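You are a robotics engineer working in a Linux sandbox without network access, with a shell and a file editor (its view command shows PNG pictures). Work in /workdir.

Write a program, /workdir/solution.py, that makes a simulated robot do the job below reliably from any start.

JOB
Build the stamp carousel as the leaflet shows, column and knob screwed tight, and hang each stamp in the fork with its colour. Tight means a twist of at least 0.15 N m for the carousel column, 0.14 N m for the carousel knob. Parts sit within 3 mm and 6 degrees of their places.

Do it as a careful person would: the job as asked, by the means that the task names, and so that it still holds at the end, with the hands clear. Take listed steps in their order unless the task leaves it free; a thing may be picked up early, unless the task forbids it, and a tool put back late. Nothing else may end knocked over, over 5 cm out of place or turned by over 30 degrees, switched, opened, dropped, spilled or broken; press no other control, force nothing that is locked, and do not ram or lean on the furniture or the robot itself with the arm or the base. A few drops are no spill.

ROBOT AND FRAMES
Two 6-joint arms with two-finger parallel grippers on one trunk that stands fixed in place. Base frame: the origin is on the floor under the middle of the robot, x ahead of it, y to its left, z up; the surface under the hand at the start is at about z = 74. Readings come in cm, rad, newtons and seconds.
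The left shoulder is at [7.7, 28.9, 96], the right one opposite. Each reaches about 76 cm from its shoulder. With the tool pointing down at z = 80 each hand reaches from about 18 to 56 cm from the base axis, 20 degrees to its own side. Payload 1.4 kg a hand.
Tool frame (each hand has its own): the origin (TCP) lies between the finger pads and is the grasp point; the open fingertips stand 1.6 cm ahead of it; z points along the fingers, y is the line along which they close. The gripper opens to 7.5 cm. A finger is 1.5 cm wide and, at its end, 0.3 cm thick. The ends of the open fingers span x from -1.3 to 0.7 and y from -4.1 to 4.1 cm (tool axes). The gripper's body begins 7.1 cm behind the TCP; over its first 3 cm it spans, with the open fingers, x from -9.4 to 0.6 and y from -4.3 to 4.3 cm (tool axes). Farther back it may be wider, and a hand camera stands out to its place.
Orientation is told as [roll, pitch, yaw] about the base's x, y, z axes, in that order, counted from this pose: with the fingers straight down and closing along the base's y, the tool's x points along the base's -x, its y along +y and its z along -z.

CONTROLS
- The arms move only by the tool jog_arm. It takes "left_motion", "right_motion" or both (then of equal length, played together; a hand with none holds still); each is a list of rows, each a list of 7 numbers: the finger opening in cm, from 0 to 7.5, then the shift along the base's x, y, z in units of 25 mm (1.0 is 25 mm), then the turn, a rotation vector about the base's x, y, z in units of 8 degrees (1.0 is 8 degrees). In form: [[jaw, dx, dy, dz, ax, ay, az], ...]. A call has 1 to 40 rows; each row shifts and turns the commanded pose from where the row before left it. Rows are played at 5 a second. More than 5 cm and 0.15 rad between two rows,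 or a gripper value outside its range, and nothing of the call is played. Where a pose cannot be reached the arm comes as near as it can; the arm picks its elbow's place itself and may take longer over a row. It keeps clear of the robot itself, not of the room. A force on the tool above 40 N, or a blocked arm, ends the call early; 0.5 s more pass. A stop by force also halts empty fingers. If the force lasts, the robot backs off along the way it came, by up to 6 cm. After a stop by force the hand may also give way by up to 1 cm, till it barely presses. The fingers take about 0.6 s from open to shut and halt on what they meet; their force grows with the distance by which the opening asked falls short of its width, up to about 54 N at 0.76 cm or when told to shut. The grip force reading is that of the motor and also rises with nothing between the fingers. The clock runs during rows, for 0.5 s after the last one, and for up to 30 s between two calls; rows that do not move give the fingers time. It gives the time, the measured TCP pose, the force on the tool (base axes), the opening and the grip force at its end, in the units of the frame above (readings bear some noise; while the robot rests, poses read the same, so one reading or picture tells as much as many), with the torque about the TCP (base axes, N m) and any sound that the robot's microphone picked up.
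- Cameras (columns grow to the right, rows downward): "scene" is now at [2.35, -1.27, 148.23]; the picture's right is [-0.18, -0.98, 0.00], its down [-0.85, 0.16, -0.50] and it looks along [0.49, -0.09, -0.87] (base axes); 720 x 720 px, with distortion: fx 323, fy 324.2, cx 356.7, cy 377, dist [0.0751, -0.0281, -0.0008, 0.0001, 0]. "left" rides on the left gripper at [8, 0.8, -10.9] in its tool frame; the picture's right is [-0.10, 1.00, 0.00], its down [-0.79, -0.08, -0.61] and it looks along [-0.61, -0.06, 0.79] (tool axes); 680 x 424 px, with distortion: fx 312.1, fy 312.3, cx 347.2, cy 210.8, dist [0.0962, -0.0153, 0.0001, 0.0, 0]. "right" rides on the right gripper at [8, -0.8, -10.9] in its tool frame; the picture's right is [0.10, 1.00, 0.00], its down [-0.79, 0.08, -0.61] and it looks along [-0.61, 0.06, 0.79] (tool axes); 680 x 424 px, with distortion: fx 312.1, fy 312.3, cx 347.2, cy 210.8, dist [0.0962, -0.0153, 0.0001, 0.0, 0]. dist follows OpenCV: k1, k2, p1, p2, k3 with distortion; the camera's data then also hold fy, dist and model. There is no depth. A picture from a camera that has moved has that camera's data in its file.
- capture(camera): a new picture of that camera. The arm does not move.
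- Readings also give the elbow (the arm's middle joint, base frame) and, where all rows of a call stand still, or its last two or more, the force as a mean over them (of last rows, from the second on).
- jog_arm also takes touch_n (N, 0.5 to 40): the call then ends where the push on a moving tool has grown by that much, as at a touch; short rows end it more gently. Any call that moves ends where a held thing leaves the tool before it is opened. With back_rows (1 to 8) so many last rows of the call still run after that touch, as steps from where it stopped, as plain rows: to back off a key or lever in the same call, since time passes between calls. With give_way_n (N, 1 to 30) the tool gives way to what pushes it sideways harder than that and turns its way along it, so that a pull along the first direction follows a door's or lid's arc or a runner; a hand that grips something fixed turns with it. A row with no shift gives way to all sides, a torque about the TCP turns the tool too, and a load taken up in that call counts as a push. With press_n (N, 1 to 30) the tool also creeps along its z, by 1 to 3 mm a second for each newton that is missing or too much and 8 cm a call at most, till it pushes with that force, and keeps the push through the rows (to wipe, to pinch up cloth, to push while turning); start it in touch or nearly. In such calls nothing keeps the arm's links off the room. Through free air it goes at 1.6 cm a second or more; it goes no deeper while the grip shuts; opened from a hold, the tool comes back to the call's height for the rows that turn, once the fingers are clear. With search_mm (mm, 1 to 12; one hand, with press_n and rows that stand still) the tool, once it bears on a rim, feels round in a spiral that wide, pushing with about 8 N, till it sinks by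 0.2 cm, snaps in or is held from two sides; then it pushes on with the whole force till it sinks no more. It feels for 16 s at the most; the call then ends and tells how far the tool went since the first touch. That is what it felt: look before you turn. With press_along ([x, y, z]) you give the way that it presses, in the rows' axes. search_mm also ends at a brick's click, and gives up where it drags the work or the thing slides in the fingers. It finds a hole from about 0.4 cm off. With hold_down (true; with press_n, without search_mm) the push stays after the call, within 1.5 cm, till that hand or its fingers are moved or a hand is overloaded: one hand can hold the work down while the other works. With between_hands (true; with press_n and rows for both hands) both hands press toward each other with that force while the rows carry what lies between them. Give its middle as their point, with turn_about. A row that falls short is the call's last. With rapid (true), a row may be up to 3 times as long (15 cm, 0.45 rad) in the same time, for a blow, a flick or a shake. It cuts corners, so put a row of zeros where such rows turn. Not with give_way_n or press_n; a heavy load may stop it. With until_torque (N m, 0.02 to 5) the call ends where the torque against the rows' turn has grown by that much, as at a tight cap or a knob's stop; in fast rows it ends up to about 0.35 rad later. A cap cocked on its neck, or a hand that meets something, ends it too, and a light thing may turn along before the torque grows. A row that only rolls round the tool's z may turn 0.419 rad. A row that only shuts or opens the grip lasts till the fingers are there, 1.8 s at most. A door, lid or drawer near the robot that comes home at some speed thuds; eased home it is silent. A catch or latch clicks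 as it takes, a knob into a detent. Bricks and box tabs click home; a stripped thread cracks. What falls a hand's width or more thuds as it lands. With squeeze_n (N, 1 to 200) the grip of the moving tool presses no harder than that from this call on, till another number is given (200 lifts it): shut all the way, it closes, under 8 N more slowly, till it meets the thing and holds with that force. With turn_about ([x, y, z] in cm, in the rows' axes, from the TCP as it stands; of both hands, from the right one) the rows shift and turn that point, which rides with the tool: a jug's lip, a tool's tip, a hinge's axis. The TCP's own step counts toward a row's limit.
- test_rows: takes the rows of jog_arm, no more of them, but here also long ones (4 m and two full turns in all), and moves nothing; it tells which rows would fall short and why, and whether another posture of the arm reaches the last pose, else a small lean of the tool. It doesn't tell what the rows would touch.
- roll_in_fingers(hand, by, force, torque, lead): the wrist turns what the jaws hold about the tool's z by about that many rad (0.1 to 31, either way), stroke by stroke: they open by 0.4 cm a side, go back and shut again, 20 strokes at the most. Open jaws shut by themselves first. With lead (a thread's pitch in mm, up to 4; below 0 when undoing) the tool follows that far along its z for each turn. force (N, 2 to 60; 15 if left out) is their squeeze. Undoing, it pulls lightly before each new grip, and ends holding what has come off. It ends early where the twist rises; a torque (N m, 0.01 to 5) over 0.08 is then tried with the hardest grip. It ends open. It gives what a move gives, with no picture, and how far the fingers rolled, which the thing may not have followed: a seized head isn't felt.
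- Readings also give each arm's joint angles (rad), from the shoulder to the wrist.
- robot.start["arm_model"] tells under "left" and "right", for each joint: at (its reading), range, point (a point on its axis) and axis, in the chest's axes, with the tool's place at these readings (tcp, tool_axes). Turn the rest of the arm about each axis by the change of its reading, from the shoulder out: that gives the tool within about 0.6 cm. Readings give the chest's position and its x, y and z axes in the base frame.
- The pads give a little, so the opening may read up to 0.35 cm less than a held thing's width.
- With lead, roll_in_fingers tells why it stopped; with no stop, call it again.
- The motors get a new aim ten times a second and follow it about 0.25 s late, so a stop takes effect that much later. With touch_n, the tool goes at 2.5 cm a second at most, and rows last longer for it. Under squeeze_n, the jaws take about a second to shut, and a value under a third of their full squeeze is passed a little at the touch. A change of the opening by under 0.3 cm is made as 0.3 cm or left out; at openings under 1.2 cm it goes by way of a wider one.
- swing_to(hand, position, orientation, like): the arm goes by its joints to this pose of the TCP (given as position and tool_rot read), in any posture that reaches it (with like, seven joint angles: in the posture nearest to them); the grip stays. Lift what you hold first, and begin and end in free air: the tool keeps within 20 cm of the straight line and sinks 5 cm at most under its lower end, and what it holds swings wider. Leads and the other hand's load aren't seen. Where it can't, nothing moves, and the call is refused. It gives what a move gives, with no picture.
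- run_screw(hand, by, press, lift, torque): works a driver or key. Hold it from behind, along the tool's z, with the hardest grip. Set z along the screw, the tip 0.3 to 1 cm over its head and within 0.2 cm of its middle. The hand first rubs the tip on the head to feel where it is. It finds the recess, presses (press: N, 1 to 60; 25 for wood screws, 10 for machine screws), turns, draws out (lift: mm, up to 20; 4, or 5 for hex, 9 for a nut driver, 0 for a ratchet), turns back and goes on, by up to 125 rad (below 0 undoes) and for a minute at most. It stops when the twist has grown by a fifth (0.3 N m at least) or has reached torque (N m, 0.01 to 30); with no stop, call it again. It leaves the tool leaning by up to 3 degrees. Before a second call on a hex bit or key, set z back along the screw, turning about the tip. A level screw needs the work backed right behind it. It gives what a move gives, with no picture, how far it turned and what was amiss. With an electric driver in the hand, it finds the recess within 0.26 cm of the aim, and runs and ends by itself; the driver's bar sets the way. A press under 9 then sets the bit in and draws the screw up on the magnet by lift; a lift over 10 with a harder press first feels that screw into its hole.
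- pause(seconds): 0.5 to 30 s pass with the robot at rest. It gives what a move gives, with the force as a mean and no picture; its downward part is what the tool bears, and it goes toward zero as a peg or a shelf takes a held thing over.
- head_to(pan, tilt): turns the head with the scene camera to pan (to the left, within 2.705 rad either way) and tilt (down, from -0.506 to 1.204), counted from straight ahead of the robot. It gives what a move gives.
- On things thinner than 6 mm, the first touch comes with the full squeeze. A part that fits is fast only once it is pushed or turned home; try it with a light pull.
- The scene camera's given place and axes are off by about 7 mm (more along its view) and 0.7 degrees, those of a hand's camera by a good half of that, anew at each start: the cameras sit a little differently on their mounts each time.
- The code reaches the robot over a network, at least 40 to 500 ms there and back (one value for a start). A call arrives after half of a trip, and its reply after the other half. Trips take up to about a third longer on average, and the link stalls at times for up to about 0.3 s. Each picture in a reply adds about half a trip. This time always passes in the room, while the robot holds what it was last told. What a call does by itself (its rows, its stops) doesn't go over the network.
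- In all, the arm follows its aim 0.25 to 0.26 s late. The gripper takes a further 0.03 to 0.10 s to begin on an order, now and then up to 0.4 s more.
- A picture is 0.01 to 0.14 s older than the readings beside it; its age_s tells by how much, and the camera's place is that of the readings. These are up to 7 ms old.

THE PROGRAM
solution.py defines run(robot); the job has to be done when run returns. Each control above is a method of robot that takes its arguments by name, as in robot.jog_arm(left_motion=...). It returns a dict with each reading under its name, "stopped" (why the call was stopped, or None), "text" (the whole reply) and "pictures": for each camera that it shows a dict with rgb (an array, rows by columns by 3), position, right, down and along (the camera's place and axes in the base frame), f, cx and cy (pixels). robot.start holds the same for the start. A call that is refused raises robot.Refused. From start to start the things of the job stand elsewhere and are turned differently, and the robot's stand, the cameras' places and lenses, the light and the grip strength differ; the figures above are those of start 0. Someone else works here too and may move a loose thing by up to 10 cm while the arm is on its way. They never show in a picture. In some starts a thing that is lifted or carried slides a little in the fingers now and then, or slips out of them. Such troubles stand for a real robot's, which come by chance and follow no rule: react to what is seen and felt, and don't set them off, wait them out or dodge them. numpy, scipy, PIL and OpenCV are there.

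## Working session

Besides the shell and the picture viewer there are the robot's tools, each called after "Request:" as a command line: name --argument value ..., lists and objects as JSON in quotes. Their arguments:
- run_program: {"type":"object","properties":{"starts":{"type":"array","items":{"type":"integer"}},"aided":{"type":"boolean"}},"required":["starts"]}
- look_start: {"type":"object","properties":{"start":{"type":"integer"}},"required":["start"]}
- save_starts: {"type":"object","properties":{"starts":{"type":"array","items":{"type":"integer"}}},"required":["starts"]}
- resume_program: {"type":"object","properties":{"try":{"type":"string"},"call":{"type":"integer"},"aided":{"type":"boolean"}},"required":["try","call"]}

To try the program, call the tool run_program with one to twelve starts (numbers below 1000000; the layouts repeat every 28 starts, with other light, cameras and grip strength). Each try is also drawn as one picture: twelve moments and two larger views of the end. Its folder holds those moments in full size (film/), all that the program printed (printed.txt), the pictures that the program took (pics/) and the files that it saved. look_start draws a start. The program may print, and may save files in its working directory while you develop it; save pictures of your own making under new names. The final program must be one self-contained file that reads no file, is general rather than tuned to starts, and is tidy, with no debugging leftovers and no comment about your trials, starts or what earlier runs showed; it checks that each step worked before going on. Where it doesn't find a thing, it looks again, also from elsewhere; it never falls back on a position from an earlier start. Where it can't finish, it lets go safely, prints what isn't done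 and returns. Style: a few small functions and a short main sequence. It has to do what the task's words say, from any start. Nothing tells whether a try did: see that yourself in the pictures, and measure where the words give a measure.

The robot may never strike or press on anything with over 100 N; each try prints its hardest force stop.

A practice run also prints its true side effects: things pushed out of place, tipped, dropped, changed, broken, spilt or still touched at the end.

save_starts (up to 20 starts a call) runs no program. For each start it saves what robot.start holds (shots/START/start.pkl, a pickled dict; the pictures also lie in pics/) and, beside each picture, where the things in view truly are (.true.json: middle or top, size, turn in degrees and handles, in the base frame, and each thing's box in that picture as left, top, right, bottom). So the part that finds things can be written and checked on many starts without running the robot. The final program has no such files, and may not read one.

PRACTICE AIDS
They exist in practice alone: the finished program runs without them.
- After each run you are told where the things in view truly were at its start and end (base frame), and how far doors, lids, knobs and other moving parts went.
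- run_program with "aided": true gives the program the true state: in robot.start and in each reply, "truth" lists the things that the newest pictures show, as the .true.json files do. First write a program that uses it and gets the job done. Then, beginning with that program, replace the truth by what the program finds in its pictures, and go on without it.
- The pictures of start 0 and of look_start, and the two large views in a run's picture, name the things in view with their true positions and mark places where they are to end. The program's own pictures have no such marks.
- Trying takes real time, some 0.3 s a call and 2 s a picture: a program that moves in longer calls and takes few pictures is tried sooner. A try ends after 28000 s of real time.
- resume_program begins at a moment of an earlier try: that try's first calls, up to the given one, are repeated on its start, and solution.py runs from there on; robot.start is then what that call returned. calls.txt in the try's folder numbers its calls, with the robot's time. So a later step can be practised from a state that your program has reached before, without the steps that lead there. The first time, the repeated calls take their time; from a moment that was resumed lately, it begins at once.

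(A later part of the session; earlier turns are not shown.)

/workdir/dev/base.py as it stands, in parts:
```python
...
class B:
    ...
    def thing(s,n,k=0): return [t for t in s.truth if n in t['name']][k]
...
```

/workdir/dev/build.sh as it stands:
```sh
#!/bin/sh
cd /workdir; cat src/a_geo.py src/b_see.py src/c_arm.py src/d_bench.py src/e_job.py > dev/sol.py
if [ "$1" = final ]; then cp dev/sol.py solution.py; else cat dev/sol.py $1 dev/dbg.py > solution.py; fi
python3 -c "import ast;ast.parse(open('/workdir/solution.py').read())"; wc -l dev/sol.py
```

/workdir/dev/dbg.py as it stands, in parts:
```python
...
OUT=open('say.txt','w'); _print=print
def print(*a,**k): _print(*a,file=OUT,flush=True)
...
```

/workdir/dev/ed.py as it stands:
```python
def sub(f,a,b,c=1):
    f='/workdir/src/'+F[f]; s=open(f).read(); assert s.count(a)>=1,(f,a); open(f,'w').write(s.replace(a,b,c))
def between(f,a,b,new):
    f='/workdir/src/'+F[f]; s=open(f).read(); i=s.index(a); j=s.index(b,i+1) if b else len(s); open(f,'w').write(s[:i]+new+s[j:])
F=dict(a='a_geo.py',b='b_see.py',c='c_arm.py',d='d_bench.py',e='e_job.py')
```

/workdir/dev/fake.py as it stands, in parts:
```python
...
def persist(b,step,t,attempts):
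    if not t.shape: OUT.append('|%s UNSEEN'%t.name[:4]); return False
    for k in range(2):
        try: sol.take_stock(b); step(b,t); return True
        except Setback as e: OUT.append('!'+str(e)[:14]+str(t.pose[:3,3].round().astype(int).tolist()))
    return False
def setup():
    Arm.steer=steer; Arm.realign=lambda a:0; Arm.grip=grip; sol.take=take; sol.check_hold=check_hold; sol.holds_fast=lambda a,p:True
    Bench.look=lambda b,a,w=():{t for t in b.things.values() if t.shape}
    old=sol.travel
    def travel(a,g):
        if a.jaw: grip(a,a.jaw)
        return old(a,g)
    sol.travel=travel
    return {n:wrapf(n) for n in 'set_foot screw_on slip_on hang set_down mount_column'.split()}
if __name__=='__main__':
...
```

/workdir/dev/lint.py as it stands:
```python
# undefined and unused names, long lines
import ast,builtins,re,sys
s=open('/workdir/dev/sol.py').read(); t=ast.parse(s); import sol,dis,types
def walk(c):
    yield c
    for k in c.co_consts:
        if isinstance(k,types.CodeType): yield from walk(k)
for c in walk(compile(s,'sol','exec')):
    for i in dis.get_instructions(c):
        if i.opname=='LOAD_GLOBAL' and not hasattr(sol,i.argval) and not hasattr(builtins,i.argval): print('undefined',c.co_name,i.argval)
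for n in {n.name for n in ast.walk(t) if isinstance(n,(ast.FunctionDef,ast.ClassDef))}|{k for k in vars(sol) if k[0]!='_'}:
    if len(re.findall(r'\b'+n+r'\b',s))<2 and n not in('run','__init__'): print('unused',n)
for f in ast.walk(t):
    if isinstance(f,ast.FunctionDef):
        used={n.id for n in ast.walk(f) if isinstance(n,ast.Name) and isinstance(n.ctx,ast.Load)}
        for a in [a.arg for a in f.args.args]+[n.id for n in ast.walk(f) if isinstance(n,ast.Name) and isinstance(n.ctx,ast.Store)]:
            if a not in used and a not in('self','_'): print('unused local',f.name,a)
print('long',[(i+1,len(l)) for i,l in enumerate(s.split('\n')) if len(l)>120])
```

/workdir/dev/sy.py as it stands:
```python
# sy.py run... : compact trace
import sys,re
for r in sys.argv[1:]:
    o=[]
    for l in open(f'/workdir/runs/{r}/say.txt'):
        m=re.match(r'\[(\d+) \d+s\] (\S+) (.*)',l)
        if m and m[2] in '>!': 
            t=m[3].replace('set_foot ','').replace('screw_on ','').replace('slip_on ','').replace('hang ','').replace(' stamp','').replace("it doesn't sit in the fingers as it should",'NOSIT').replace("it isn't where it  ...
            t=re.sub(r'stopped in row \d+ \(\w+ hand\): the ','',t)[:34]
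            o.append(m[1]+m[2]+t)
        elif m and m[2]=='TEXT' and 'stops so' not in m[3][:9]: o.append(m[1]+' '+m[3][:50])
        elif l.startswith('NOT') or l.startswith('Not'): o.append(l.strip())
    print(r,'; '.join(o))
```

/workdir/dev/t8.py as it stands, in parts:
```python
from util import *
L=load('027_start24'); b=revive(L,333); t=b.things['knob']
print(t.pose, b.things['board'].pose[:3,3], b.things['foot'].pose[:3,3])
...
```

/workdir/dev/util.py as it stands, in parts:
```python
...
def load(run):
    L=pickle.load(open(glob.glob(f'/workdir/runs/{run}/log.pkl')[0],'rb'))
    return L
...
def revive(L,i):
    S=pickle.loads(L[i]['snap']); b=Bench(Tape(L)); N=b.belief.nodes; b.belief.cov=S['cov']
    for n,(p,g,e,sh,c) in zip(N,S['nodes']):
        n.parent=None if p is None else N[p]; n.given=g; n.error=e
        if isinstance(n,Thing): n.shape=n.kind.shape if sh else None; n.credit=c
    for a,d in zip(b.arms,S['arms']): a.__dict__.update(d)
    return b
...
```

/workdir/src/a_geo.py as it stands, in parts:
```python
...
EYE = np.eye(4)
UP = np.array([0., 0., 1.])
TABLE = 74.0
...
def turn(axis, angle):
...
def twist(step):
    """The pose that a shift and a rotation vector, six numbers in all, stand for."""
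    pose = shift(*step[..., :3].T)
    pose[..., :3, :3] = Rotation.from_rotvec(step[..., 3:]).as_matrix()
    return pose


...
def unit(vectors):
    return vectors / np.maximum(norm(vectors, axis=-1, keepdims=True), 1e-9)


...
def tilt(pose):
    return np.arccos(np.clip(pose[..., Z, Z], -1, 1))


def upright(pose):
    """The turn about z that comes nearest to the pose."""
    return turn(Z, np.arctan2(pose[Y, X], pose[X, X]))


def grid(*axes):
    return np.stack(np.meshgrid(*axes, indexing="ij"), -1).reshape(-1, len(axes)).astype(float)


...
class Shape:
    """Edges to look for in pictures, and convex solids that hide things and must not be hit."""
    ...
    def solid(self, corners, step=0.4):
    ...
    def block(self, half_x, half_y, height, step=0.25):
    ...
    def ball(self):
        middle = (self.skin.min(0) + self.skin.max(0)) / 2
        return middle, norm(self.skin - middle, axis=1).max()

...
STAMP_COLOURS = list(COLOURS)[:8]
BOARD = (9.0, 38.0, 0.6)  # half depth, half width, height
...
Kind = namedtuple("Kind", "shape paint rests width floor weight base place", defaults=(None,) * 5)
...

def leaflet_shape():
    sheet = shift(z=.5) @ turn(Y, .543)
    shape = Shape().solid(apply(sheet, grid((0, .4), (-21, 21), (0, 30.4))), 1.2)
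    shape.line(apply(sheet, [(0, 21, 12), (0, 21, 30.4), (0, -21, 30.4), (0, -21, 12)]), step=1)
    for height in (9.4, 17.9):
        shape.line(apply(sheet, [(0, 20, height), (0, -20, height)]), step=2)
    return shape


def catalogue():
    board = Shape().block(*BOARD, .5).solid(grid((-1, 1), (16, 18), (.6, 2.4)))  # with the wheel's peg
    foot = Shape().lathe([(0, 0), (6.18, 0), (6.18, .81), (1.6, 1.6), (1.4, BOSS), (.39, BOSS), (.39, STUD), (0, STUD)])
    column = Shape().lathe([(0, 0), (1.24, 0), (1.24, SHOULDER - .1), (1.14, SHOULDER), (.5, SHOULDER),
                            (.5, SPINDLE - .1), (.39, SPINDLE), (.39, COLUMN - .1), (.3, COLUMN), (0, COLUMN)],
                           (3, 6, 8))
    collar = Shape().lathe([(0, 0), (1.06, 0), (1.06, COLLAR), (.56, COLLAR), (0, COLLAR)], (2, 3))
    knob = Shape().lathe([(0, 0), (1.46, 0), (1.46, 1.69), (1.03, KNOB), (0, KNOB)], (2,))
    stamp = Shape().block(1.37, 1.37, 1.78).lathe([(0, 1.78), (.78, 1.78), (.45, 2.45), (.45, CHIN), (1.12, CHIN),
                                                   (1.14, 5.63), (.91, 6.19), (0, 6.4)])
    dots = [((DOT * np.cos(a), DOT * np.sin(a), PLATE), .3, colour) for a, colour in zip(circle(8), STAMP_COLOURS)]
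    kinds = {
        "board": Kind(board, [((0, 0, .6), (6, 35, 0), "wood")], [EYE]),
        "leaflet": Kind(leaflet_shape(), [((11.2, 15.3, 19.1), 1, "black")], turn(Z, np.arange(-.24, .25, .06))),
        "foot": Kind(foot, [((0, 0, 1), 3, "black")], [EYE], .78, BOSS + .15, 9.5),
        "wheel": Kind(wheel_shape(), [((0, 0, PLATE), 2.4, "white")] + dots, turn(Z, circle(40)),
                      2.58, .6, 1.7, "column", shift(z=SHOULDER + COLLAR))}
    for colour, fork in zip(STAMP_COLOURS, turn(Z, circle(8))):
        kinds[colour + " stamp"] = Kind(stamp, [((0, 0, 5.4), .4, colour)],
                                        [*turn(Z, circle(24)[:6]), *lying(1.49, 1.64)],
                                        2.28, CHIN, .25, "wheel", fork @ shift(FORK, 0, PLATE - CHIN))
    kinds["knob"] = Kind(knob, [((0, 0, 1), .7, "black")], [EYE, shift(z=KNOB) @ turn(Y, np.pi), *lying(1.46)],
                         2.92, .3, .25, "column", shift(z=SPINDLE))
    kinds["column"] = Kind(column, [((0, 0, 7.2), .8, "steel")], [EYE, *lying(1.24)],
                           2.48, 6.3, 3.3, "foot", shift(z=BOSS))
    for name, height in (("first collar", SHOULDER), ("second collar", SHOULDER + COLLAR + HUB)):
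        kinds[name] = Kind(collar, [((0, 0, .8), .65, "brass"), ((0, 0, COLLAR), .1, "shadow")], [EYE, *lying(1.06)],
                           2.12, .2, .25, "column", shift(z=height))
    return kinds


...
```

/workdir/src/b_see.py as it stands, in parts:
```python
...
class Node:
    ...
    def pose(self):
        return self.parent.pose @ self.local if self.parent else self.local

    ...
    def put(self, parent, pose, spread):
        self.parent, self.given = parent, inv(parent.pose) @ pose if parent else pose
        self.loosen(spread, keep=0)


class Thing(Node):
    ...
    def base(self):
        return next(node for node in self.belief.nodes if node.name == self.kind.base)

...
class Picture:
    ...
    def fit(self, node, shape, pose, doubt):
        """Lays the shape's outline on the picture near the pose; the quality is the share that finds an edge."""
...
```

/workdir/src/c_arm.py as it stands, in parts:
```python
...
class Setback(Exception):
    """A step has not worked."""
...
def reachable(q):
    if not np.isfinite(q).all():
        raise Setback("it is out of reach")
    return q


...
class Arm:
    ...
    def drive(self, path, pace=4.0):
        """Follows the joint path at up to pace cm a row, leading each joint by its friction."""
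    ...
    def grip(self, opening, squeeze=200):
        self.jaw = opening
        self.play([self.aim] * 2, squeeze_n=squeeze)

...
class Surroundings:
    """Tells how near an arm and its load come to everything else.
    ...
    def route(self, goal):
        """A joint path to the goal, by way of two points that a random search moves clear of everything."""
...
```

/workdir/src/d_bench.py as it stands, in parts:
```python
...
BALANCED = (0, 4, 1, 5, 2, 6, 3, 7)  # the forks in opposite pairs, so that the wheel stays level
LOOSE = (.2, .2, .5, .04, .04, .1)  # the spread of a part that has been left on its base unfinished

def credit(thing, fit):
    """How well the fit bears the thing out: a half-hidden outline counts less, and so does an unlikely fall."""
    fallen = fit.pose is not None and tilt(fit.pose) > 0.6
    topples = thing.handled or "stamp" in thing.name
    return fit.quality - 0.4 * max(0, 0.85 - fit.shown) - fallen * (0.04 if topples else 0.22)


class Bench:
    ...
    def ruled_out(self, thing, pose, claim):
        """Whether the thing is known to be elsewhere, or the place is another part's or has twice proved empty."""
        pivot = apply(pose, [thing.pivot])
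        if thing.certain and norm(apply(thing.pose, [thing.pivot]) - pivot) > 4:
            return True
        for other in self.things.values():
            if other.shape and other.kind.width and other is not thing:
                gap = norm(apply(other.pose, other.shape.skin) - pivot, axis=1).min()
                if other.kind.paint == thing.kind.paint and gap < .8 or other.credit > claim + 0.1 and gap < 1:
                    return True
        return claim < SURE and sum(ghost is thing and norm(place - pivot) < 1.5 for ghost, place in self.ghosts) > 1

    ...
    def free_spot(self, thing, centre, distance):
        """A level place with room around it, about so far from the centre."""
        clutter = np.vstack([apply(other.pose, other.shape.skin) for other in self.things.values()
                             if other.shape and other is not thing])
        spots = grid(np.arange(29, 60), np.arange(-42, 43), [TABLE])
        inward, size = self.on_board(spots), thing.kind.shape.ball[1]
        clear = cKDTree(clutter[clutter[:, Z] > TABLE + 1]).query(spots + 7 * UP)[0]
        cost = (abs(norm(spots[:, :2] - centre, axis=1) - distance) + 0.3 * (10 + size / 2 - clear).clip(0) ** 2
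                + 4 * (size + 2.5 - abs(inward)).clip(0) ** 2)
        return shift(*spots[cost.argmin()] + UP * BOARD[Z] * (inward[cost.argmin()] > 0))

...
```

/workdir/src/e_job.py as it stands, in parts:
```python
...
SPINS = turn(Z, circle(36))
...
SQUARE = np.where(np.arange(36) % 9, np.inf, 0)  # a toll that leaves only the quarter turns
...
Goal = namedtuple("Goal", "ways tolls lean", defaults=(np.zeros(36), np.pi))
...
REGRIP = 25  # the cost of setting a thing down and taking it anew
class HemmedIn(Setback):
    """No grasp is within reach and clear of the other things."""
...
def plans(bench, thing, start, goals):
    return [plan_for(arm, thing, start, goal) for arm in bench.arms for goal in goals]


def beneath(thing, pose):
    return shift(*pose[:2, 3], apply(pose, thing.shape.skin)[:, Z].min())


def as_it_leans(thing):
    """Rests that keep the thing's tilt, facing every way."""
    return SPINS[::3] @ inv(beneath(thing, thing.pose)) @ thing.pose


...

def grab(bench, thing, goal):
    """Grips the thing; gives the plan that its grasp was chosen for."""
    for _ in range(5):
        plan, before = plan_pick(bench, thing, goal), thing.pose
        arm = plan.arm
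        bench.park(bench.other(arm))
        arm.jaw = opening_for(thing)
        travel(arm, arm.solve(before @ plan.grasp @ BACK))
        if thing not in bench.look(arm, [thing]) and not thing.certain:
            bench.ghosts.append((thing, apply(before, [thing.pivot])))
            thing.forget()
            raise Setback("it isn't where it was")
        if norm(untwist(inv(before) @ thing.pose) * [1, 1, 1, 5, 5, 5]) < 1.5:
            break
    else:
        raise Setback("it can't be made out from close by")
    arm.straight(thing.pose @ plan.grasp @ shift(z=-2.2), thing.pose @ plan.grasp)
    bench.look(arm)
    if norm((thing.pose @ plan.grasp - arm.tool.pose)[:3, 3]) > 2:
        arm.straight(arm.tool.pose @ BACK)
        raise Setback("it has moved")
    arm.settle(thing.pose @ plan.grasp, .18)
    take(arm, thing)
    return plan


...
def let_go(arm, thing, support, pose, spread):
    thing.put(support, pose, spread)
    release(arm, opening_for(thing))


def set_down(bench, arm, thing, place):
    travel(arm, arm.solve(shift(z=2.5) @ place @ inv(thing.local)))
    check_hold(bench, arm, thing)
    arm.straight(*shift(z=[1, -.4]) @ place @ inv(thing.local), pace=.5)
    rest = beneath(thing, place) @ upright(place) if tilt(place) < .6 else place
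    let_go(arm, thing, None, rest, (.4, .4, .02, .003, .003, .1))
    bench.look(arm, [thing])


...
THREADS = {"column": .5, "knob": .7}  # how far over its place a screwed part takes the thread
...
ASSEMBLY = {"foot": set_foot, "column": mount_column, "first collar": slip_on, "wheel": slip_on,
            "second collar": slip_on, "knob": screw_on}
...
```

```bash
cd /workdir/dev && python3 sy.py 027_start8 027_start40 | cut -c1-900; python3 lg.py 027_start8 241 272 l | cut -c1-330
```

```text
027_start8 17>foot; 24>set_down left foot; 34>foot; 34>column; 158>c1; 209>wheel; 242>c2; 242!c2 no hand can get at it; 250>set_down left yellow; 257>c2; 259!c2 GONE; 262>hunt second collar; 263>c2; 265!c2 GONE; 268>hunt second collar; 270>c2; 322>knob; 334>set_down right knob; 504>red; 553>teal; 598>orange; 606!orange held thing left the tool; t; 612>orange; 621>set_down right orange; 635>set_down right orange; 673>blue; 684>set_down right blue; 701!blue held thing left the tool; the; 707>blue; 716>set_down right blue; 759>yellow; 768>set_down left yellow; 816>purple; 843>green; 886>pink
027_start40 17>foot; 27>set_down right foot; 37>foot; 37>column; 194>c1; 234>wheel; 269>c2; 302>knob; 311>set_down right knob; 463>red; 497>teal; 526>orange; 554>blue; 598>yellow; 641>purple; 672>green; 679!green the fingers missed it; 685>green; 687!green GONE; 690>pink; 702>set_down right pink; 752>green
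242 LOOK s whee:.90/1.0 foot:.97/.4 colu:.75/.3 oran:.77/.9 red:.95/1.0 knob:.84/1.0 purp:.87/1.0 pink:.91/1.0 gree:.34/.8 yell:.75/1.0 blue:.88/1.0 teal:.80/.3 leaf:.65/1.0 boar:.98/.7 SEAR:green=0
243 LOOK s whee:.89/1.0 foot:.97/.4 colu:.74/.3 oran:.77/.9 red:.94/1.0 knob:.82/1.0 purp:.89/1.0 pink:.92/1.0 gree:.55/.8 yell:.77/1.0 blue:.88/1.0 teal:.79/.3 leaf:.65/1.0 boar:.98/.7
245 LOOK l yell:.92/.9 teal:.95/1.0
247 LOOK l yell:.80/.9 teal:.92/.9
250 LOOK l yell:.89/.8 teal:.91/1.0
252 LOOK l yell:.78/.8 knob:.87/1.0 pink:.98/.3 blue:.89/1.0
257 LOOK l yell:.82/1.0 knob:.88/1.0 oran:.74/.3 pink:.93/.5 blue:.92/1.0 boar:.85/.3
259 LOOK l gree:.89/.6 teal:.77/1.0 c2:.00/1.0 yell:.87/.9 oran:.76/1.0 purp:.02/.6 pink:.88/.4 boar:.98/.4 SEAR:c2=0
262 LOOK s whee:.89/1.0 foot:.97/.4 colu:.74/.3 oran:.77/.9 red:.93/1.0 knob:.84/1.0 yell:.80/1.0 purp:.89/1.0 pink:.92/1.0 gree:.72/.9 blue:.88/1.0 teal:.73/.3 leaf:.65/1.0 boar:.98/.7 SEAR:c2=0
263 LOOK s whee:.89/1.0 foot:.97/.4 colu:.74/.3 oran:.75/.9 red:.93/1.0 knob:.82/1.0 yell:.80/1.0 purp:.87/1.0 pink:.90/1.0 gree:.72/.9 blue:.87/1.0 teal:.73/.3 leaf:.65/1.0 boar:.98/.7 SEAR:c2=1
265 LOOK l whee:.18/.4 foot:.93/.6 knob:.77/1.0 c2:.38/1.0 oran:.88/1.0 colu:.83/.8 c1:.82/.7 purp:1.00/.5 blue:.97/.3 SEAR:c2=0
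268 LOOK s whee:.89/1.0 foot:.97/.4 colu:.77/.3 oran:.79/.9 red:.94/1.0 knob:.85/1.0 yell:.80/1.0 purp:.86/1.0 pink:.92/1.0 gree:.65/.8 blue:.86/1.0 leaf:.64/1.0 boar:.98/.7 SEAR:c2=0
269 LOOK s whee:.89/1.0 foot:.97/.4 colu:.75/.3 oran:.78/.9 red:.95/1.0 knob:.86/1.0 yell:.82/1.0 purp:.89/1.0 pink:.90/1.0 gree:.62/.8 blue:.87/1.0 leaf:.64/1.0 boar:.98/.7 SEAR:c2=0
270 LOOK l whee:.85/.4 foot:.96/.8 red:.82/1.0 gree:.83/.9 teal:.95/.3 colu:.74/.3 oran:.93/.9 purp:.91/.3 pink:.92/.9 blue:.98/.5 boar:.97/.4 c2:.79/1.0 SEAR:c2=1
```

```bash
cd /workdir/dev && python3 lg.py 027_start40 668 694 green | cut -c1-200; cat lg.py | head -40
```

```text
668 LOOK r  |gre [40.0,32.1,77.5] t20 e[22.69,-72.44,-.99] t32 y152/5
669 1137s r 15 26.9,-35.4,96.9 g4.7 F0,1,0 T-0.05   
670 1138s r 0 26.9,-35.4,96.9 g4.7 F-2,1,-1 T0.01   
671 LOOK s gree:.74/.7 |gre [40.0,32.1,77.5] t20 e[22.7,-72.44,-1.01] t32 y152/5
672 LOOK s gree:.75/.7 |gre [40.0,32.1,77.5] t20 e[22.71,-72.45,-1.02] t32 y152/5
673 1144s r 13 57.6,-41.1,80.4 g4.7 F-1,-1,-1 T-0.01   
674 LOOK r gree:.32/.7 SEAR:green=0 |gre [40.0,32.1,77.5] t20 e[22.71,-72.45,-1.02] t32 y152/5
675 1146s r 7 60.9,-40.6,77.5 g4.7 F-1,0,-1 T0.02   
676 LOOK r gree:.20/.8 SEAR:green=0 |gre [40.0,32.1,77.5] t20 e[22.71,-72.45,-1.02] t32 y152/5
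677 1148s r 1 61.0,-40.6,77.7 g4.7 F-2,0,1 T-0.02   
678 1149s r 1 61.1,-40.6,77.7 g4.7 F1,-1,0 T0.00   
679 1150s r 2 61.0,-40.6,77.7 g0.0 F0,0,0 T0.01   
680 1151s r 1 61.0,-40.7,77.7 g0.0 F1,0,0 T0.00   
681 1152s r 2 61.0,-40.7,77.7 g5.0 F0,-1,0 T-0.02   
682 1154s r 7 57.6,-41.1,80.5 g5.0 F0,0,-1 T-0.01   
683 1158s r 13 26.8,-35.7,97.0 g5.0 F-1,0,0 T-0.02   
684 1158s r 0 26.8,-35.6,97.0 g5.0 F-1,0,-1 T-0.01   
685 LOOK s gree:.77/.7 |gre [40.0,32.1,77.5] t20 e[22.72,-72.46,-1.03] t32 y152/5
686 1164s r 13 57.7,-41.1,80.5 g4.7 F0,0,0 T-0.01   
687 LOOK r gree:.28/.7 SEAR:green=0 |gre [40.0,32.1,77.5] t20 e[22.72,-72.46,-1.03] t32 y152/5
688 1168s r 13 27.1,-35.8,97.3 g4.7 F2,1,1 T-0.07   
689 1169s r 0 27.1,-35.8,97.3 g4.7 F1,0,2 T-0.04   
690 LOOK s gree:.96/1.0 SEAR:green=1 |gre [40.0,32.1,77.5] t20 e[.31,.25,-.07] t18 y152/0
691 1182s r 13 60.1,-39.5,82.4 g4.7 F0,0,-1 T-0.03   
692 LOOK r  |gre [40.0,32.1,77.5] t20 e[.31,.25,-.07] t18 y152/0
693 1184s r 7 62.8,-40.0,79.1 g4.7 F-2,1,-1 T0.02   
# lg.py run [from [to]] : one line per call
from util import *
L=load(sys.argv[1]); a=int(sys.argv[2]) if len(sys.argv)>2 else 0; b=int(sys.argv[3]) if len(sys.argv)>3 else len(L)
only=sys.argv[4] if len(sys.argv)>4 else ''
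for i in range(len(L))[a:b]:
    e=L[i]; r=e['reply']
    if e['name']=='capture':
        if only=='m': continue
        s=''
        if 'est' in e:
            s=' '.join('%s:%s'%(f[0][:4],'%.2f/%.1f'%f[1:] if f[0]!='SEARCH' else '%s=%d'%f[1:]) for f in e['est']['fits']).replace('0.','.')
        if only not in('','l','m'):
            s=' '.join(x for x in s.split() if any(o[:4] in x or o=='collar' and x[0]=='c' and x[1] in '12' for o in only.split(',')))
            for o in only.split(','):
                for n,(P,_) in e.get('est',{}).get('things',{}).items():
                    c=[t for t in r.get('truth',[]) if key(t['name'])==key(n.replace('stamp','handled'))]
                    if o in n and c:
                        t=min(c,key=lambda t:norm(centre(n,P)-t['centre'])); s+=' |%s %s t%d e%s t%.0f'%(n[:3],str(t['centre']).replace(' ',''),t['tilt'],str((centre(n,P)-t['centre']).round(2).tolist()).replace(' ','').replace('0.','.'),np.degrees(tilt(P)))
                        if n=='wheel' or 'stamp' in n: s+=' y%d/%d'%(t['yaw'],(np.degrees(np.arctan2(P[1,0],P[0,0]))-t['yaw']+45)%90-45)
        print(i,'LOOK',e['args']['camera'][0],s)
    elif 'left_position' in r and only!='l':
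        sd='left' if 'left_motion' in e['args'] or e['args'].get('hand')=='left' else 'right'; rows=e['args'].get(sd+'_motion',[])
        x=''
        if 'steer' in e: x=' qerr %s'%np.degrees(e['steer'][2]-e['steer'][1][-1]).round(1)
        print(i,'%.0fs'%r['time_s'],sd[0],len(rows),'%.1f,%.1f,%.1f'%tuple(r[sd+'_position']),'g%.1f'%r[sd+'_finger_gap'],'F%d,%d,%d'%tuple(np.round(r[sd+'_ft_force'])),'T%.2f'%r[sd+'_wrist_torque'][2],x if only=='m' else '',r.get('stopped') or '',r.get('sound') or '')
```

```bash
cd /workdir/dev && python3 lg.py 027_start40 0 700 green,pink | grep LOOK | grep -E "SEAR|^(3|4|5|6|7|8|9|1[0-9]) " | cut -c1-240 | head -30; python3 vw.py 027_start40 3 440 672:green:25 674:green:16 676:green:14
```

```text
6 LOOK s gree:.70/1.0 SEAR:green=1 pink:.83/.5 SEAR:pink=1 |gre [40.0,32.1,77.5] t20 e[22.15,-72.25,-.36] t32 y151/6 |pin [63.3,-39.9,77.2] t0 e[.37,-.13,.0] t0 y-40/0
8 LOOK l 
9 LOOK l  |gre [40.0,32.1,77.5] t20 e[22.14,-72.24,-.36] t32 y151/6 |pin [63.3,-39.9,77.2] t0 e[.37,-.12,.0] t0 y-40/0
11 LOOK r 
12 LOOK r gree:.39/.3 |gre [40.0,32.1,77.5] t20 e[22.16,-72.22,-.36] t32 y151/6 |pin [63.3,-39.9,77.2] t0 e[.38,-.1,.0] t0 y-40/0
17 LOOK s gree:.66/.8 pink:.89/.6 |gre [40.0,32.1,77.5] t20 e[22.19,-72.24,-.41] t32 y151/6 |pin [63.3,-39.9,77.2] t0 e[.39,-.12,.0] t0 y-40/0
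19 LOOK r  |gre [40.0,32.1,77.5] t20 e[22.17,-72.26,-.42] t32 y151/6 |pin [63.3,-39.9,77.2] t0 e[.36,-.13,.0] t0 y-40/0
196 LOOK r gree:.39/.8 pink:.89/.6 SEAR:green=0 |gre [40.0,32.1,77.5] t20 e[22.3,-72.29,-.49] t32 y151/6 |pin [63.3,-39.9,77.2] t0 e[.44,-.14,.0] t0 y-40/-1
198 LOOK r pink:.88/.3 gree:.29/1.0 SEAR:green=0 |gre [40.0,32.1,77.5] t20 e[22.31,-72.28,-.49] t32 y151/6 |pin [63.3,-39.9,77.2] t0 e[.45,-.14,-.0] t0 y-40/-1
206 LOOK r gree:.28/.6 pink:.90/.6 SEAR:green=0 |gre [40.0,32.1,77.5] t20 e[22.31,-72.28,-.49] t32 y151/6 |pin [63.3,-39.9,77.2] t0 e[.45,-.13,.0] t0 y-40/-1
243 LOOK l gree:.32/.8 pink:.93/.8 SEAR:green=0 |gre [40.0,32.1,77.5] t20 e[22.34,-72.29,-.53] t32 y151/6 |pin [63.3,-39.9,77.2] t0 e[.43,-.12,.0] t0 y-40/-1
264 LOOK l gree:.27/.7 pink:.68/.4 SEAR:green=0 |gre [40.0,32.1,77.5] t20 e[22.34,-72.3,-.53] t32 y151/6 |pin [63.3,-39.9,77.2] t0 e[.42,-.13,.0] t0 y-40/-1
276 LOOK r pink:.95/.4 gree:.30/.8 SEAR:green=0 |gre [40.0,32.1,77.5] t20 e[22.36,-72.31,-.57] t32 y151/6 |pin [63.3,-39.9,77.2] t0 e[.41,-.12,.0] t0 y-40/-1
458 LOOK r pink:.95/.6 gree:.34/.7 SEAR:green=0 |gre [40.0,32.1,77.5] t20 e[22.39,-72.32,-.6] t32 y152/5 |pin [63.3,-39.9,77.2] t0 e[.41,-.11,.0] t0 y-40/-1
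499 LOOK l gree:.24/.7 pink:.93/.8 SEAR:green=0 |gre [40.0,32.1,77.5] t20 e[22.5,-72.32,-.71] t32 y152/5 |pin [63.3,-39.9,77.2] t0 e[.43,-.05,.01] t0 y-40/-1
508 LOOK l pink:.93/.7 gree:.21/.9 SEAR:green=0 |gre [40.0,32.1,77.5] t20 e[22.5,-72.32,-.72] t32 y152/5 |pin [63.3,-39.9,77.2] t0 e[.42,-.04,.01] t0 y-40/-1
511 LOOK l pink:.96/.6 gree:.25/.8 SEAR:green=0 |gre [40.0,32.1,77.5] t20 e[22.5,-72.32,-.72] t32 y152/5 |pin [63.3,-39.9,77.2] t0 e[.42,-.04,.01] t0 y-40/0
518 LOOK l pink:.97/.5 gree:.30/.8 SEAR:green=0 |gre [40.0,32.1,77.5] t20 e[22.5,-72.32,-.71] t32 y152/5 |pin [63.3,-39.9,77.2] t0 e[.42,-.05,.01] t0 y-40/0
522 LOOK l pink:.96/.6 gree:.31/.7 SEAR:green=0 |gre [40.0,32.1,77.5] t20 e[22.5,-72.32,-.71] t32 y152/5 |pin [63.3,-39.9,77.2] t0 e[.41,-.05,.01] t0 y-40/0
528 LOOK r pink:1.00/.6 gree:.26/.6 SEAR:green=0 |gre [40.0,32.1,77.5] t20 e[22.54,-72.34,-.79] t32 y152/5 |pin [63.3,-39.9,77.2] t0 e[.39,-.03,.01] t0 y-40/0
530 LOOK r pink:.99/.6 gree:-.02/.7 SEAR:green=0 |gre [40.0,32.1,77.5] t20 e[22.54,-72.34,-.79] t32 y152/5 |pin [63.3,-39.9,77.2] t0 e[.39,-.03,.01] t0 y-40/0
556 LOOK r pink:.93/.7 gree:.20/.7 SEAR:green=0 |gre [40.0,32.1,77.5] t20 e[22.59,-72.39,-.85] t32 y152/5 |pin [63.3,-39.9,77.2] t0 e[.38,-.03,.01] t0 y-40/0
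607 LOOK l pink:.97/.8 gree:.26/.7 SEAR:green=0 |gre [40.0,32.1,77.5] t20 e[22.64,-72.41,-.92] t32 y152/5 |pin [63.3,-39.9,77.2] t0 e[.37,-.02,.01] t0 y-40/0
612 LOOK l pink:.93/.7 gree:.31/.7 SEAR:green=0 |gre [40.0,32.1,77.5] t20 e[22.64,-72.41,-.92] t32 y152/5 |pin [63.3,-39.9,77.2] t0 e[.37,-.02,.01] t0 y-40/0
619 LOOK l pink:.92/.7 gree:.17/.7 SEAR:green=0 |gre [40.0,32.1,77.5] t20 e[22.64,-72.41,-.92] t32 y152/5 |pin [63.3,-39.9,77.2] t0 e[.37,-.02,.01] t0 y-40/0
626 LOOK l pink:.92/.6 gree:.19/.7 SEAR:green=0 |gre [40.0,32.1,77.5] t20 e[22.64,-72.41,-.92] t32 y152/5 |pin [63.3,-39.9,77.2] t0 e[.37,-.02,.01] t0 y-40/0
633 LOOK l pink:.96/.8 gree:.12/.6 SEAR:green=0 |gre [40.0,32.1,77.5] t20 e[22.64,-72.41,-.92] t32 y152/5 |pin [63.3,-39.9,77.2] t0 e[.37,-.02,.01] t0 y-40/0
637 LOOK l pink:.98/.7 gree:.28/.7 SEAR:green=0 |gre [40.0,32.1,77.5] t20 e[22.64,-72.41,-.92] t32 y152/5 |pin [63.3,-39.9,77.2] t0 e[.37,-.02,.01] t0 y-40/0
674 LOOK r pink:.88/.6 gree:.32/.7 SEAR:green=0 |gre [40.0,32.1,77.5] t20 e[22.71,-72.45,-1.02] t32 y152/5 |pin [63.3,-39.9,77.2] t0 e[.36,-.0,.01] t0 y-40/0
676 LOOK r pink:.77/.5 gree:.20/.8 SEAR:green=0 |gre [40.0,32.1,77.5] t20 e[22.71,-72.45,-1.02] t32 y152/5 |pin [63.3,-39.9,77.2] t0 e[.36,-.0,.01] t0 y-40/0
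```

View /workdir/view/a.png

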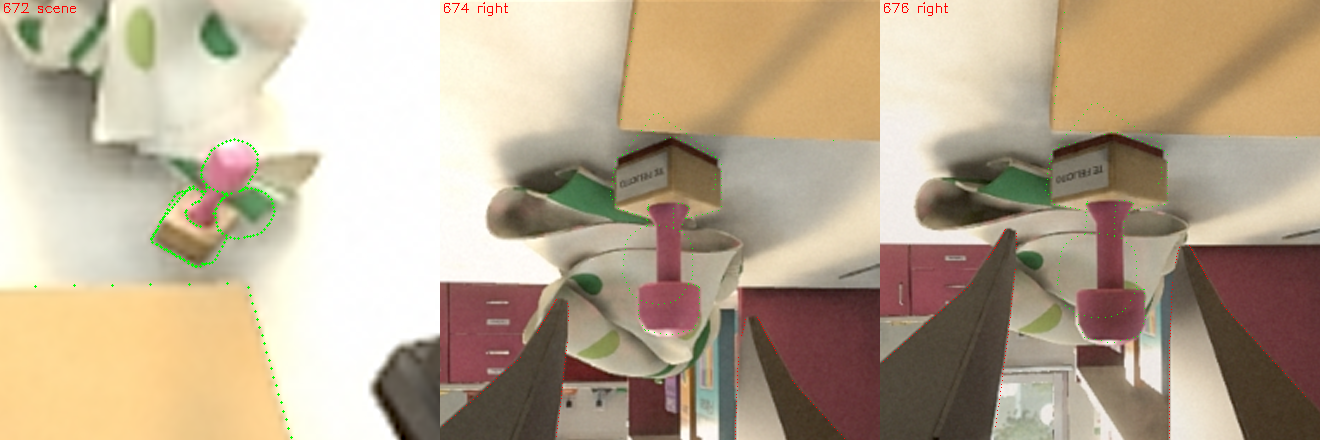

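```bash
cd /workdir/dev && cat > /tmp/e2.py <<'EOF'
from ed import *
sub('a','''    board = Shape().block(*BOARD, .5).solid(grid((-1, 1), (16, 18), (.6, 2.4)))  # with the wheel's peg
''','')
sub('a','''def leaflet_shape():''','''def board_shape():
    """The board with the pegs on which wheel and column wait."""
    shape = Shape().block(*BOARD, .5)
    for x, y, half, height in ((0, 17, 2.2, .8), (0, 17, .6, 1.8), (-4, -11.5, .4, 1.1)):
        shape.solid(grid((-half, half), (-half, half), (0, height)) + (x, y, BOARD[Z]))
    return shape


def leaflet_shape():''')
sub('a','Kind(board, ','Kind(board_shape(), ')
sub('d','''        if thing.certain and norm(''','''        if thing.certain and claim < thing.record and norm(''')
sub('d','''        clear = cKDTree(clutter[clutter[:, Z] > TABLE + 1]).query(spots + 7 * UP)[0]
        cost = (abs(norm(spots[:, :2] - centre, axis=1) - distance) + 0.3 * (10 + size / 2 - clear).clip(0) ** 2
                + 4 * (size + 2.5 - abs(inward)).clip(0) ** 2)
''','''        clutter = clutter[clutter[:, Z] > TABLE + 1]
        headroom = cKDTree(clutter).query(spots + 7 * UP)[0]
        level = np.minimum(abs(inward), cKDTree(clutter[:, :2]).query(spots[:, :2])[0])
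        cost = (abs(norm(spots[:, :2] - centre, axis=1) - distance) + 0.3 * (10 + size / 2 - headroom).clip(0) ** 2
                + 4 * (size + 2.5 - level).clip(0) ** 2)
''')
between('e','def as_it_leans(thing):','def grab(','''def settled(thing, pose):
    """Where the thing comes to rest when it is let go at this pose."""
    return beneath(thing, pose) @ upright(pose) if tilt(pose) < TIPPING else pose


def leaning(thing, pose):
    """Ways to set the thing down with the tilt of this pose, facing every way."""
    return SPINS[::3] @ inv(beneath(thing, pose)) @ pose


def stages(thing):
    """The ways to set the thing down between two grasps, for the last stop and for one before it."""
    if tilt(thing.pose) < TIPPING:
        return [EYE], leaning(thing, thing.pose)
    rights_itself = thing.shape.ball[0][Z] < 1.5
    return (leaning(thing, turn(Y, TIPPING - .05)) if rights_itself else [EYE],
            [rest for rest in thing.kind.rests if 1 < tilt(rest) < 2][::2])


def stops(bench, thing, rests):
    """A goal made of the rests at some free places, nearer and farther from the arm on the thing's side."""
    arm = bench.left if thing.pose[Y, 3] > 0 else bench.right
    spots = [bench.free_spot(thing, arm.base.pose[:2, 3], distance) for distance in (31, 41, 49)]
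    ways = np.array([[spot @ rest] for spot in spots for rest in rests])
    return Goal(ways, SQUARE) if len(rests) > 1 and "stamp" in thing.name else Goal(ways)


def plan_pick(bench, thing, goal):
    """A plan for the goal, or else for a stop on the table, upright or lying, from which the goal is nearer."""
    goals, options = [goal], plans(bench, thing, thing.pose, [goal])
    for rests in stages(thing):
        if len(rests) and not thing.parent and min(plan.costs[0] for plan in options) > 15 + REGRIP * len(goals):
            stop = stops(bench, thing, rests)
            onward = [np.min([plan.costs for plan in plans(bench, thing, settled(thing, place), goals)], axis=0)
                      for place, in stop.ways]
            goals.append(stop._replace(tolls=stop.tolls + REGRIP + onward))
            options += plans(bench, thing, thing.pose, goals[-1:])
    best = min(options, key=lambda plan: plan.costs[0])
    if best.costs[0] == np.inf:
        raise HemmedIn("no hand can get at it")
    return best


''')
sub('e','''    rest = beneath(thing, place) @ upright(place) if tilt(place) < .6 else place
    let_go(arm, thing, None, rest, ''','''    let_go(arm, thing, None, settled(thing, place), ''')
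sub('e','as_it_leans(thing)','leaning(thing, thing.pose)')
sub('d','''LOOSE = (.2''','''TIPPING = 0.6  # a thing that is tilted by more than this has fallen
LOOSE = (.2''')
sub('d','tilt(fit.pose) > 0.6','tilt(fit.pose) > TIPPING')
EOF
PYTHONPATH=. python3 /tmp/e2.py && ./build.sh && python3 lint.py
cat > t9.py <<'EOF'
# t9.py: planning for fallen parts at random places
from fake import *
W=setup(); L=load('027_start24'); R=np.random.default_rng(int(sys.argv[2]))
name=sys.argv[1]; idx={'knob':297,'column':34,'first collar':156,'second collar':254}[name]
for k in range(int(sys.argv[3])):
    b=revive(L,idx); t=b.things[name]; OUT.clear(); t0=time.time()
    rests=[r for r in t.kind.rests if tilt(r)>1]; rest=rests[0 if name=='knob' and k%4==3 else R.integers(len(rests))]
    t.put(None,b.free_spot(t,(R.uniform(38,60),R.uniform(-35,-10)),0)@rest,(.1,)*6); P=t.pose
    persist(b,W['screw_on' if name in THREADS else 'slip_on'],t,1)
    print(P[:3,3].round(),P[:3,Z].round(1),'%ds'%(time.time()-t0),' '.join(OUT),flush=True)
EOF
(timeout 560 python3 t9.py knob 0 8 > /tmp/k.txt 2>&1 &) ; timeout 560 python3 t9.py column 0 8; cat /tmp/k.txt; grep -h "held thing left" ../runs/02*/say.txt | grep '!' | awk '{print $4,$5,$6}' | sed 's/stopped//' | sort | uniq -c
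```

```text
1734 dev/sol.py
long []
[ 32. -38.  75.] [ 0.5 -0.9  0. ] 3s |colu R26 stop R0 R0
[ 32. -21.  75.] [-0.7 -0.7  0. ] 42s |colu R9 stop R45 stop R0 R0
[50. -5. 76.] [-0.7 -0.7  0. ] 4s |colu R45 stop R0 R0
[50. -5. 76.] [ 0.7 -0.7  0. ] 42s |colu R14 stop R31 stop R0 R0
[ 32. -21.  75.] [0. 1. 0.] 5s |colu R29 stop R0 R0
[ 32. -21.  75.] [ 0.3 -1.   0. ] 3s |colu R36 stop R0 R0
[50. -5. 76.] [ 0.5 -0.9  0. ] 43s |colu R14 stop R45 stop R0 R0
[ 32. -22.  75.] [0.5 0.9 0. ] 7s |colu R26 stop R0 R0
[ 36. -37.  75.] [ 0.5 -0.9  0. ] 9s |knob R26 stop R0 R0
[ 37. -21.  75.] [-0.9 -0.5  0. ] 8s |knob R25 stop R0 R0
[ 51. -17.  76.] [-0.7 -0.7  0. ] 8s |knob R41 stop R0 R0
      3 hang blue 
      1 hang orange 
      1 hang pink 
      1 hang yellow 
      5 screw_on column 
      1 screw_on knob 
      1 set_down left foot
      1 set_down right blue
      1 set_foot foot 
      1 slip_on c2 
```

```bash
sleep 240; cat /tmp/k.txt; ps aux | grep t9.py | head -3
```

```text
[ 36. -37.  75.] [ 0.5 -0.9  0. ] 9s |knob R26 stop R0 R0
[ 37. -21.  75.] [-0.9 -0.5  0. ] 8s |knob R25 stop R0 R0
[ 51. -17.  76.] [-0.7 -0.7  0. ] 8s |knob R41 stop R0 R0
[50. -9. 77.] [ 0.  0. -1.] 212s |knob !no hand can ge[50, -9, 77] |knob !no hand can ge[50, -9, 77]
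[ 55. -34.  76.] [ 0.7 -0.7  0. ] 121s |knob R14 stop R36 stop R0 R0
agent     9860  0.0  0.0   7696  3208 ?        S    22:02   0:00 timeout 560 python3 t9.py knob 0 8
agent     9894  0.0  0.0   4320  2588 ?        S    22:09   0:00 grep t9.py
```

```bash
kill 9863; cd /workdir/dev && cat > /tmp/e3.py <<'EOF'
from ed import *
between('e','def settled(thing, pose):','def leaning(','''def settled(thing, pose):
    """Where the thing comes to rest when it is let go at this pose."""
    fall = min((tilt(rest) - tilt(pose) for rest in thing.kind.rests), key=abs)
    fallen = twist(np.r_[0, 0, 0, fall * unit(np.cross(UP, pose[:3, Z]))]) @ pose
    return beneath(thing, pose) @ inv(beneath(thing, fallen)) @ fallen


''')
between('e','def stages(thing):','def stops(','''def stages(thing):
    """The ways to set the thing down between two grasps, for the last stop and for one before it."""
    if tilt(thing.pose) < TIPPING:
        return [EYE], leaning(thing, thing.pose)
    rights_itself, on_its_side = thing.shape.ball[0][Z] < 1.5, tilt(thing.kind.rests[-1])
    return (leaning(thing, turn(Y, TIPPING - .05)) if rights_itself else [EYE],
            leaning(thing, turn(Y, np.clip(tilt(thing.pose), on_its_side, on_its_side + .4))))


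''')
EOF
PYTHONPATH=. python3 /tmp/e3.py && ./build.sh && python3 lint.py; sed -i 's/k%4==3/k%4==0/' t9.py
(timeout 500 python3 t9.py knob 0 3 > /tmp/k.txt 2>&1 &) ; timeout 500 python3 fake.py 020_start14 020_start27 019_start3; cat /tmp/k.txt
```

```text
1736 dev/sol.py
long []
start14 [33. -6.] 289s |foot R20 stop |colu |foot |colu R0 R0 |firs R19 |whee L24 |seco R19 |knob R29 stop R0 R0 |red  R25 |teal L19 |oran R9 |blue R31 stop L35 |yell L20 stop L29 |purp R2 stop R33 stop R14 |gree L19 |pink R29
start27 [33. -6.] 194s |foot R19 stop |colu |foot |colu R0 R0 |firs R14 |whee L24 |seco R19 |knob R0 R0 |red  L25 |teal L10 |oran R14 |blue R25 |yell L15 stop L30 |purp R10 |gree L20 |pink R12 stop R33 stop R9
[ 55. -32.  77.] [ 0.  0. -1.] 120s |knob R45 stop R45 stop R0 R0
[ 37. -21.  75.] [0. 1. 0.] 126s |knob R5 stop R45 stop R0 R0
[ 55. -20.  76.] [1. 0. 0.] 131s |knob R20 stop R36 stop R0 R0
```

```bash
cd /workdir/dev && cat > extra.py <<'EOF'


# ================================================================ PRACTICE: the program itself lets parts go
_travel, _unhung, _run0 = travel, unhung, run
DROPS, ONLY, DICE = [], [], []
def travel(arm, goal):
    held = [t for t in arm.base.belief.nodes if isinstance(t, Thing) and t.parent is arm.tool]
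    if held and held[0].name in DROPS:
        DROPS.remove(held[0].name)
        path = Surroundings(arm).route(reachable(goal))
        arm.drive(path[:1 + int(len(path) * DICE[0].uniform(0, .3))])
        arm.grip(arm.gap + .8); arm.grip(0)
        raise Setback("LET GO at z %.0f" % (held[0].pose[2, 3] - 74))
    return _travel(arm, goal)
def unhung(bench):
    return [s for s in _unhung(bench) if s.name in ONLY]
def run(robot):
    R = np.random.default_rng(int(robot.start["pictures"]["scene"]["rgb"].sum())); DICE.append(R)
    ONLY.extend(c + " stamp" for c in R.permutation(STAMP_COLOURS)[:3])
    DROPS.extend(ONLY + [n for n, p in zip(list(ASSEMBLY)[1:], (.4, .4, .3, .5, .7)) if R.random() < p])
    _run0(robot)
EOF
./build.sh dev/extra.py
```

```text
1736 dev/sol.py
```

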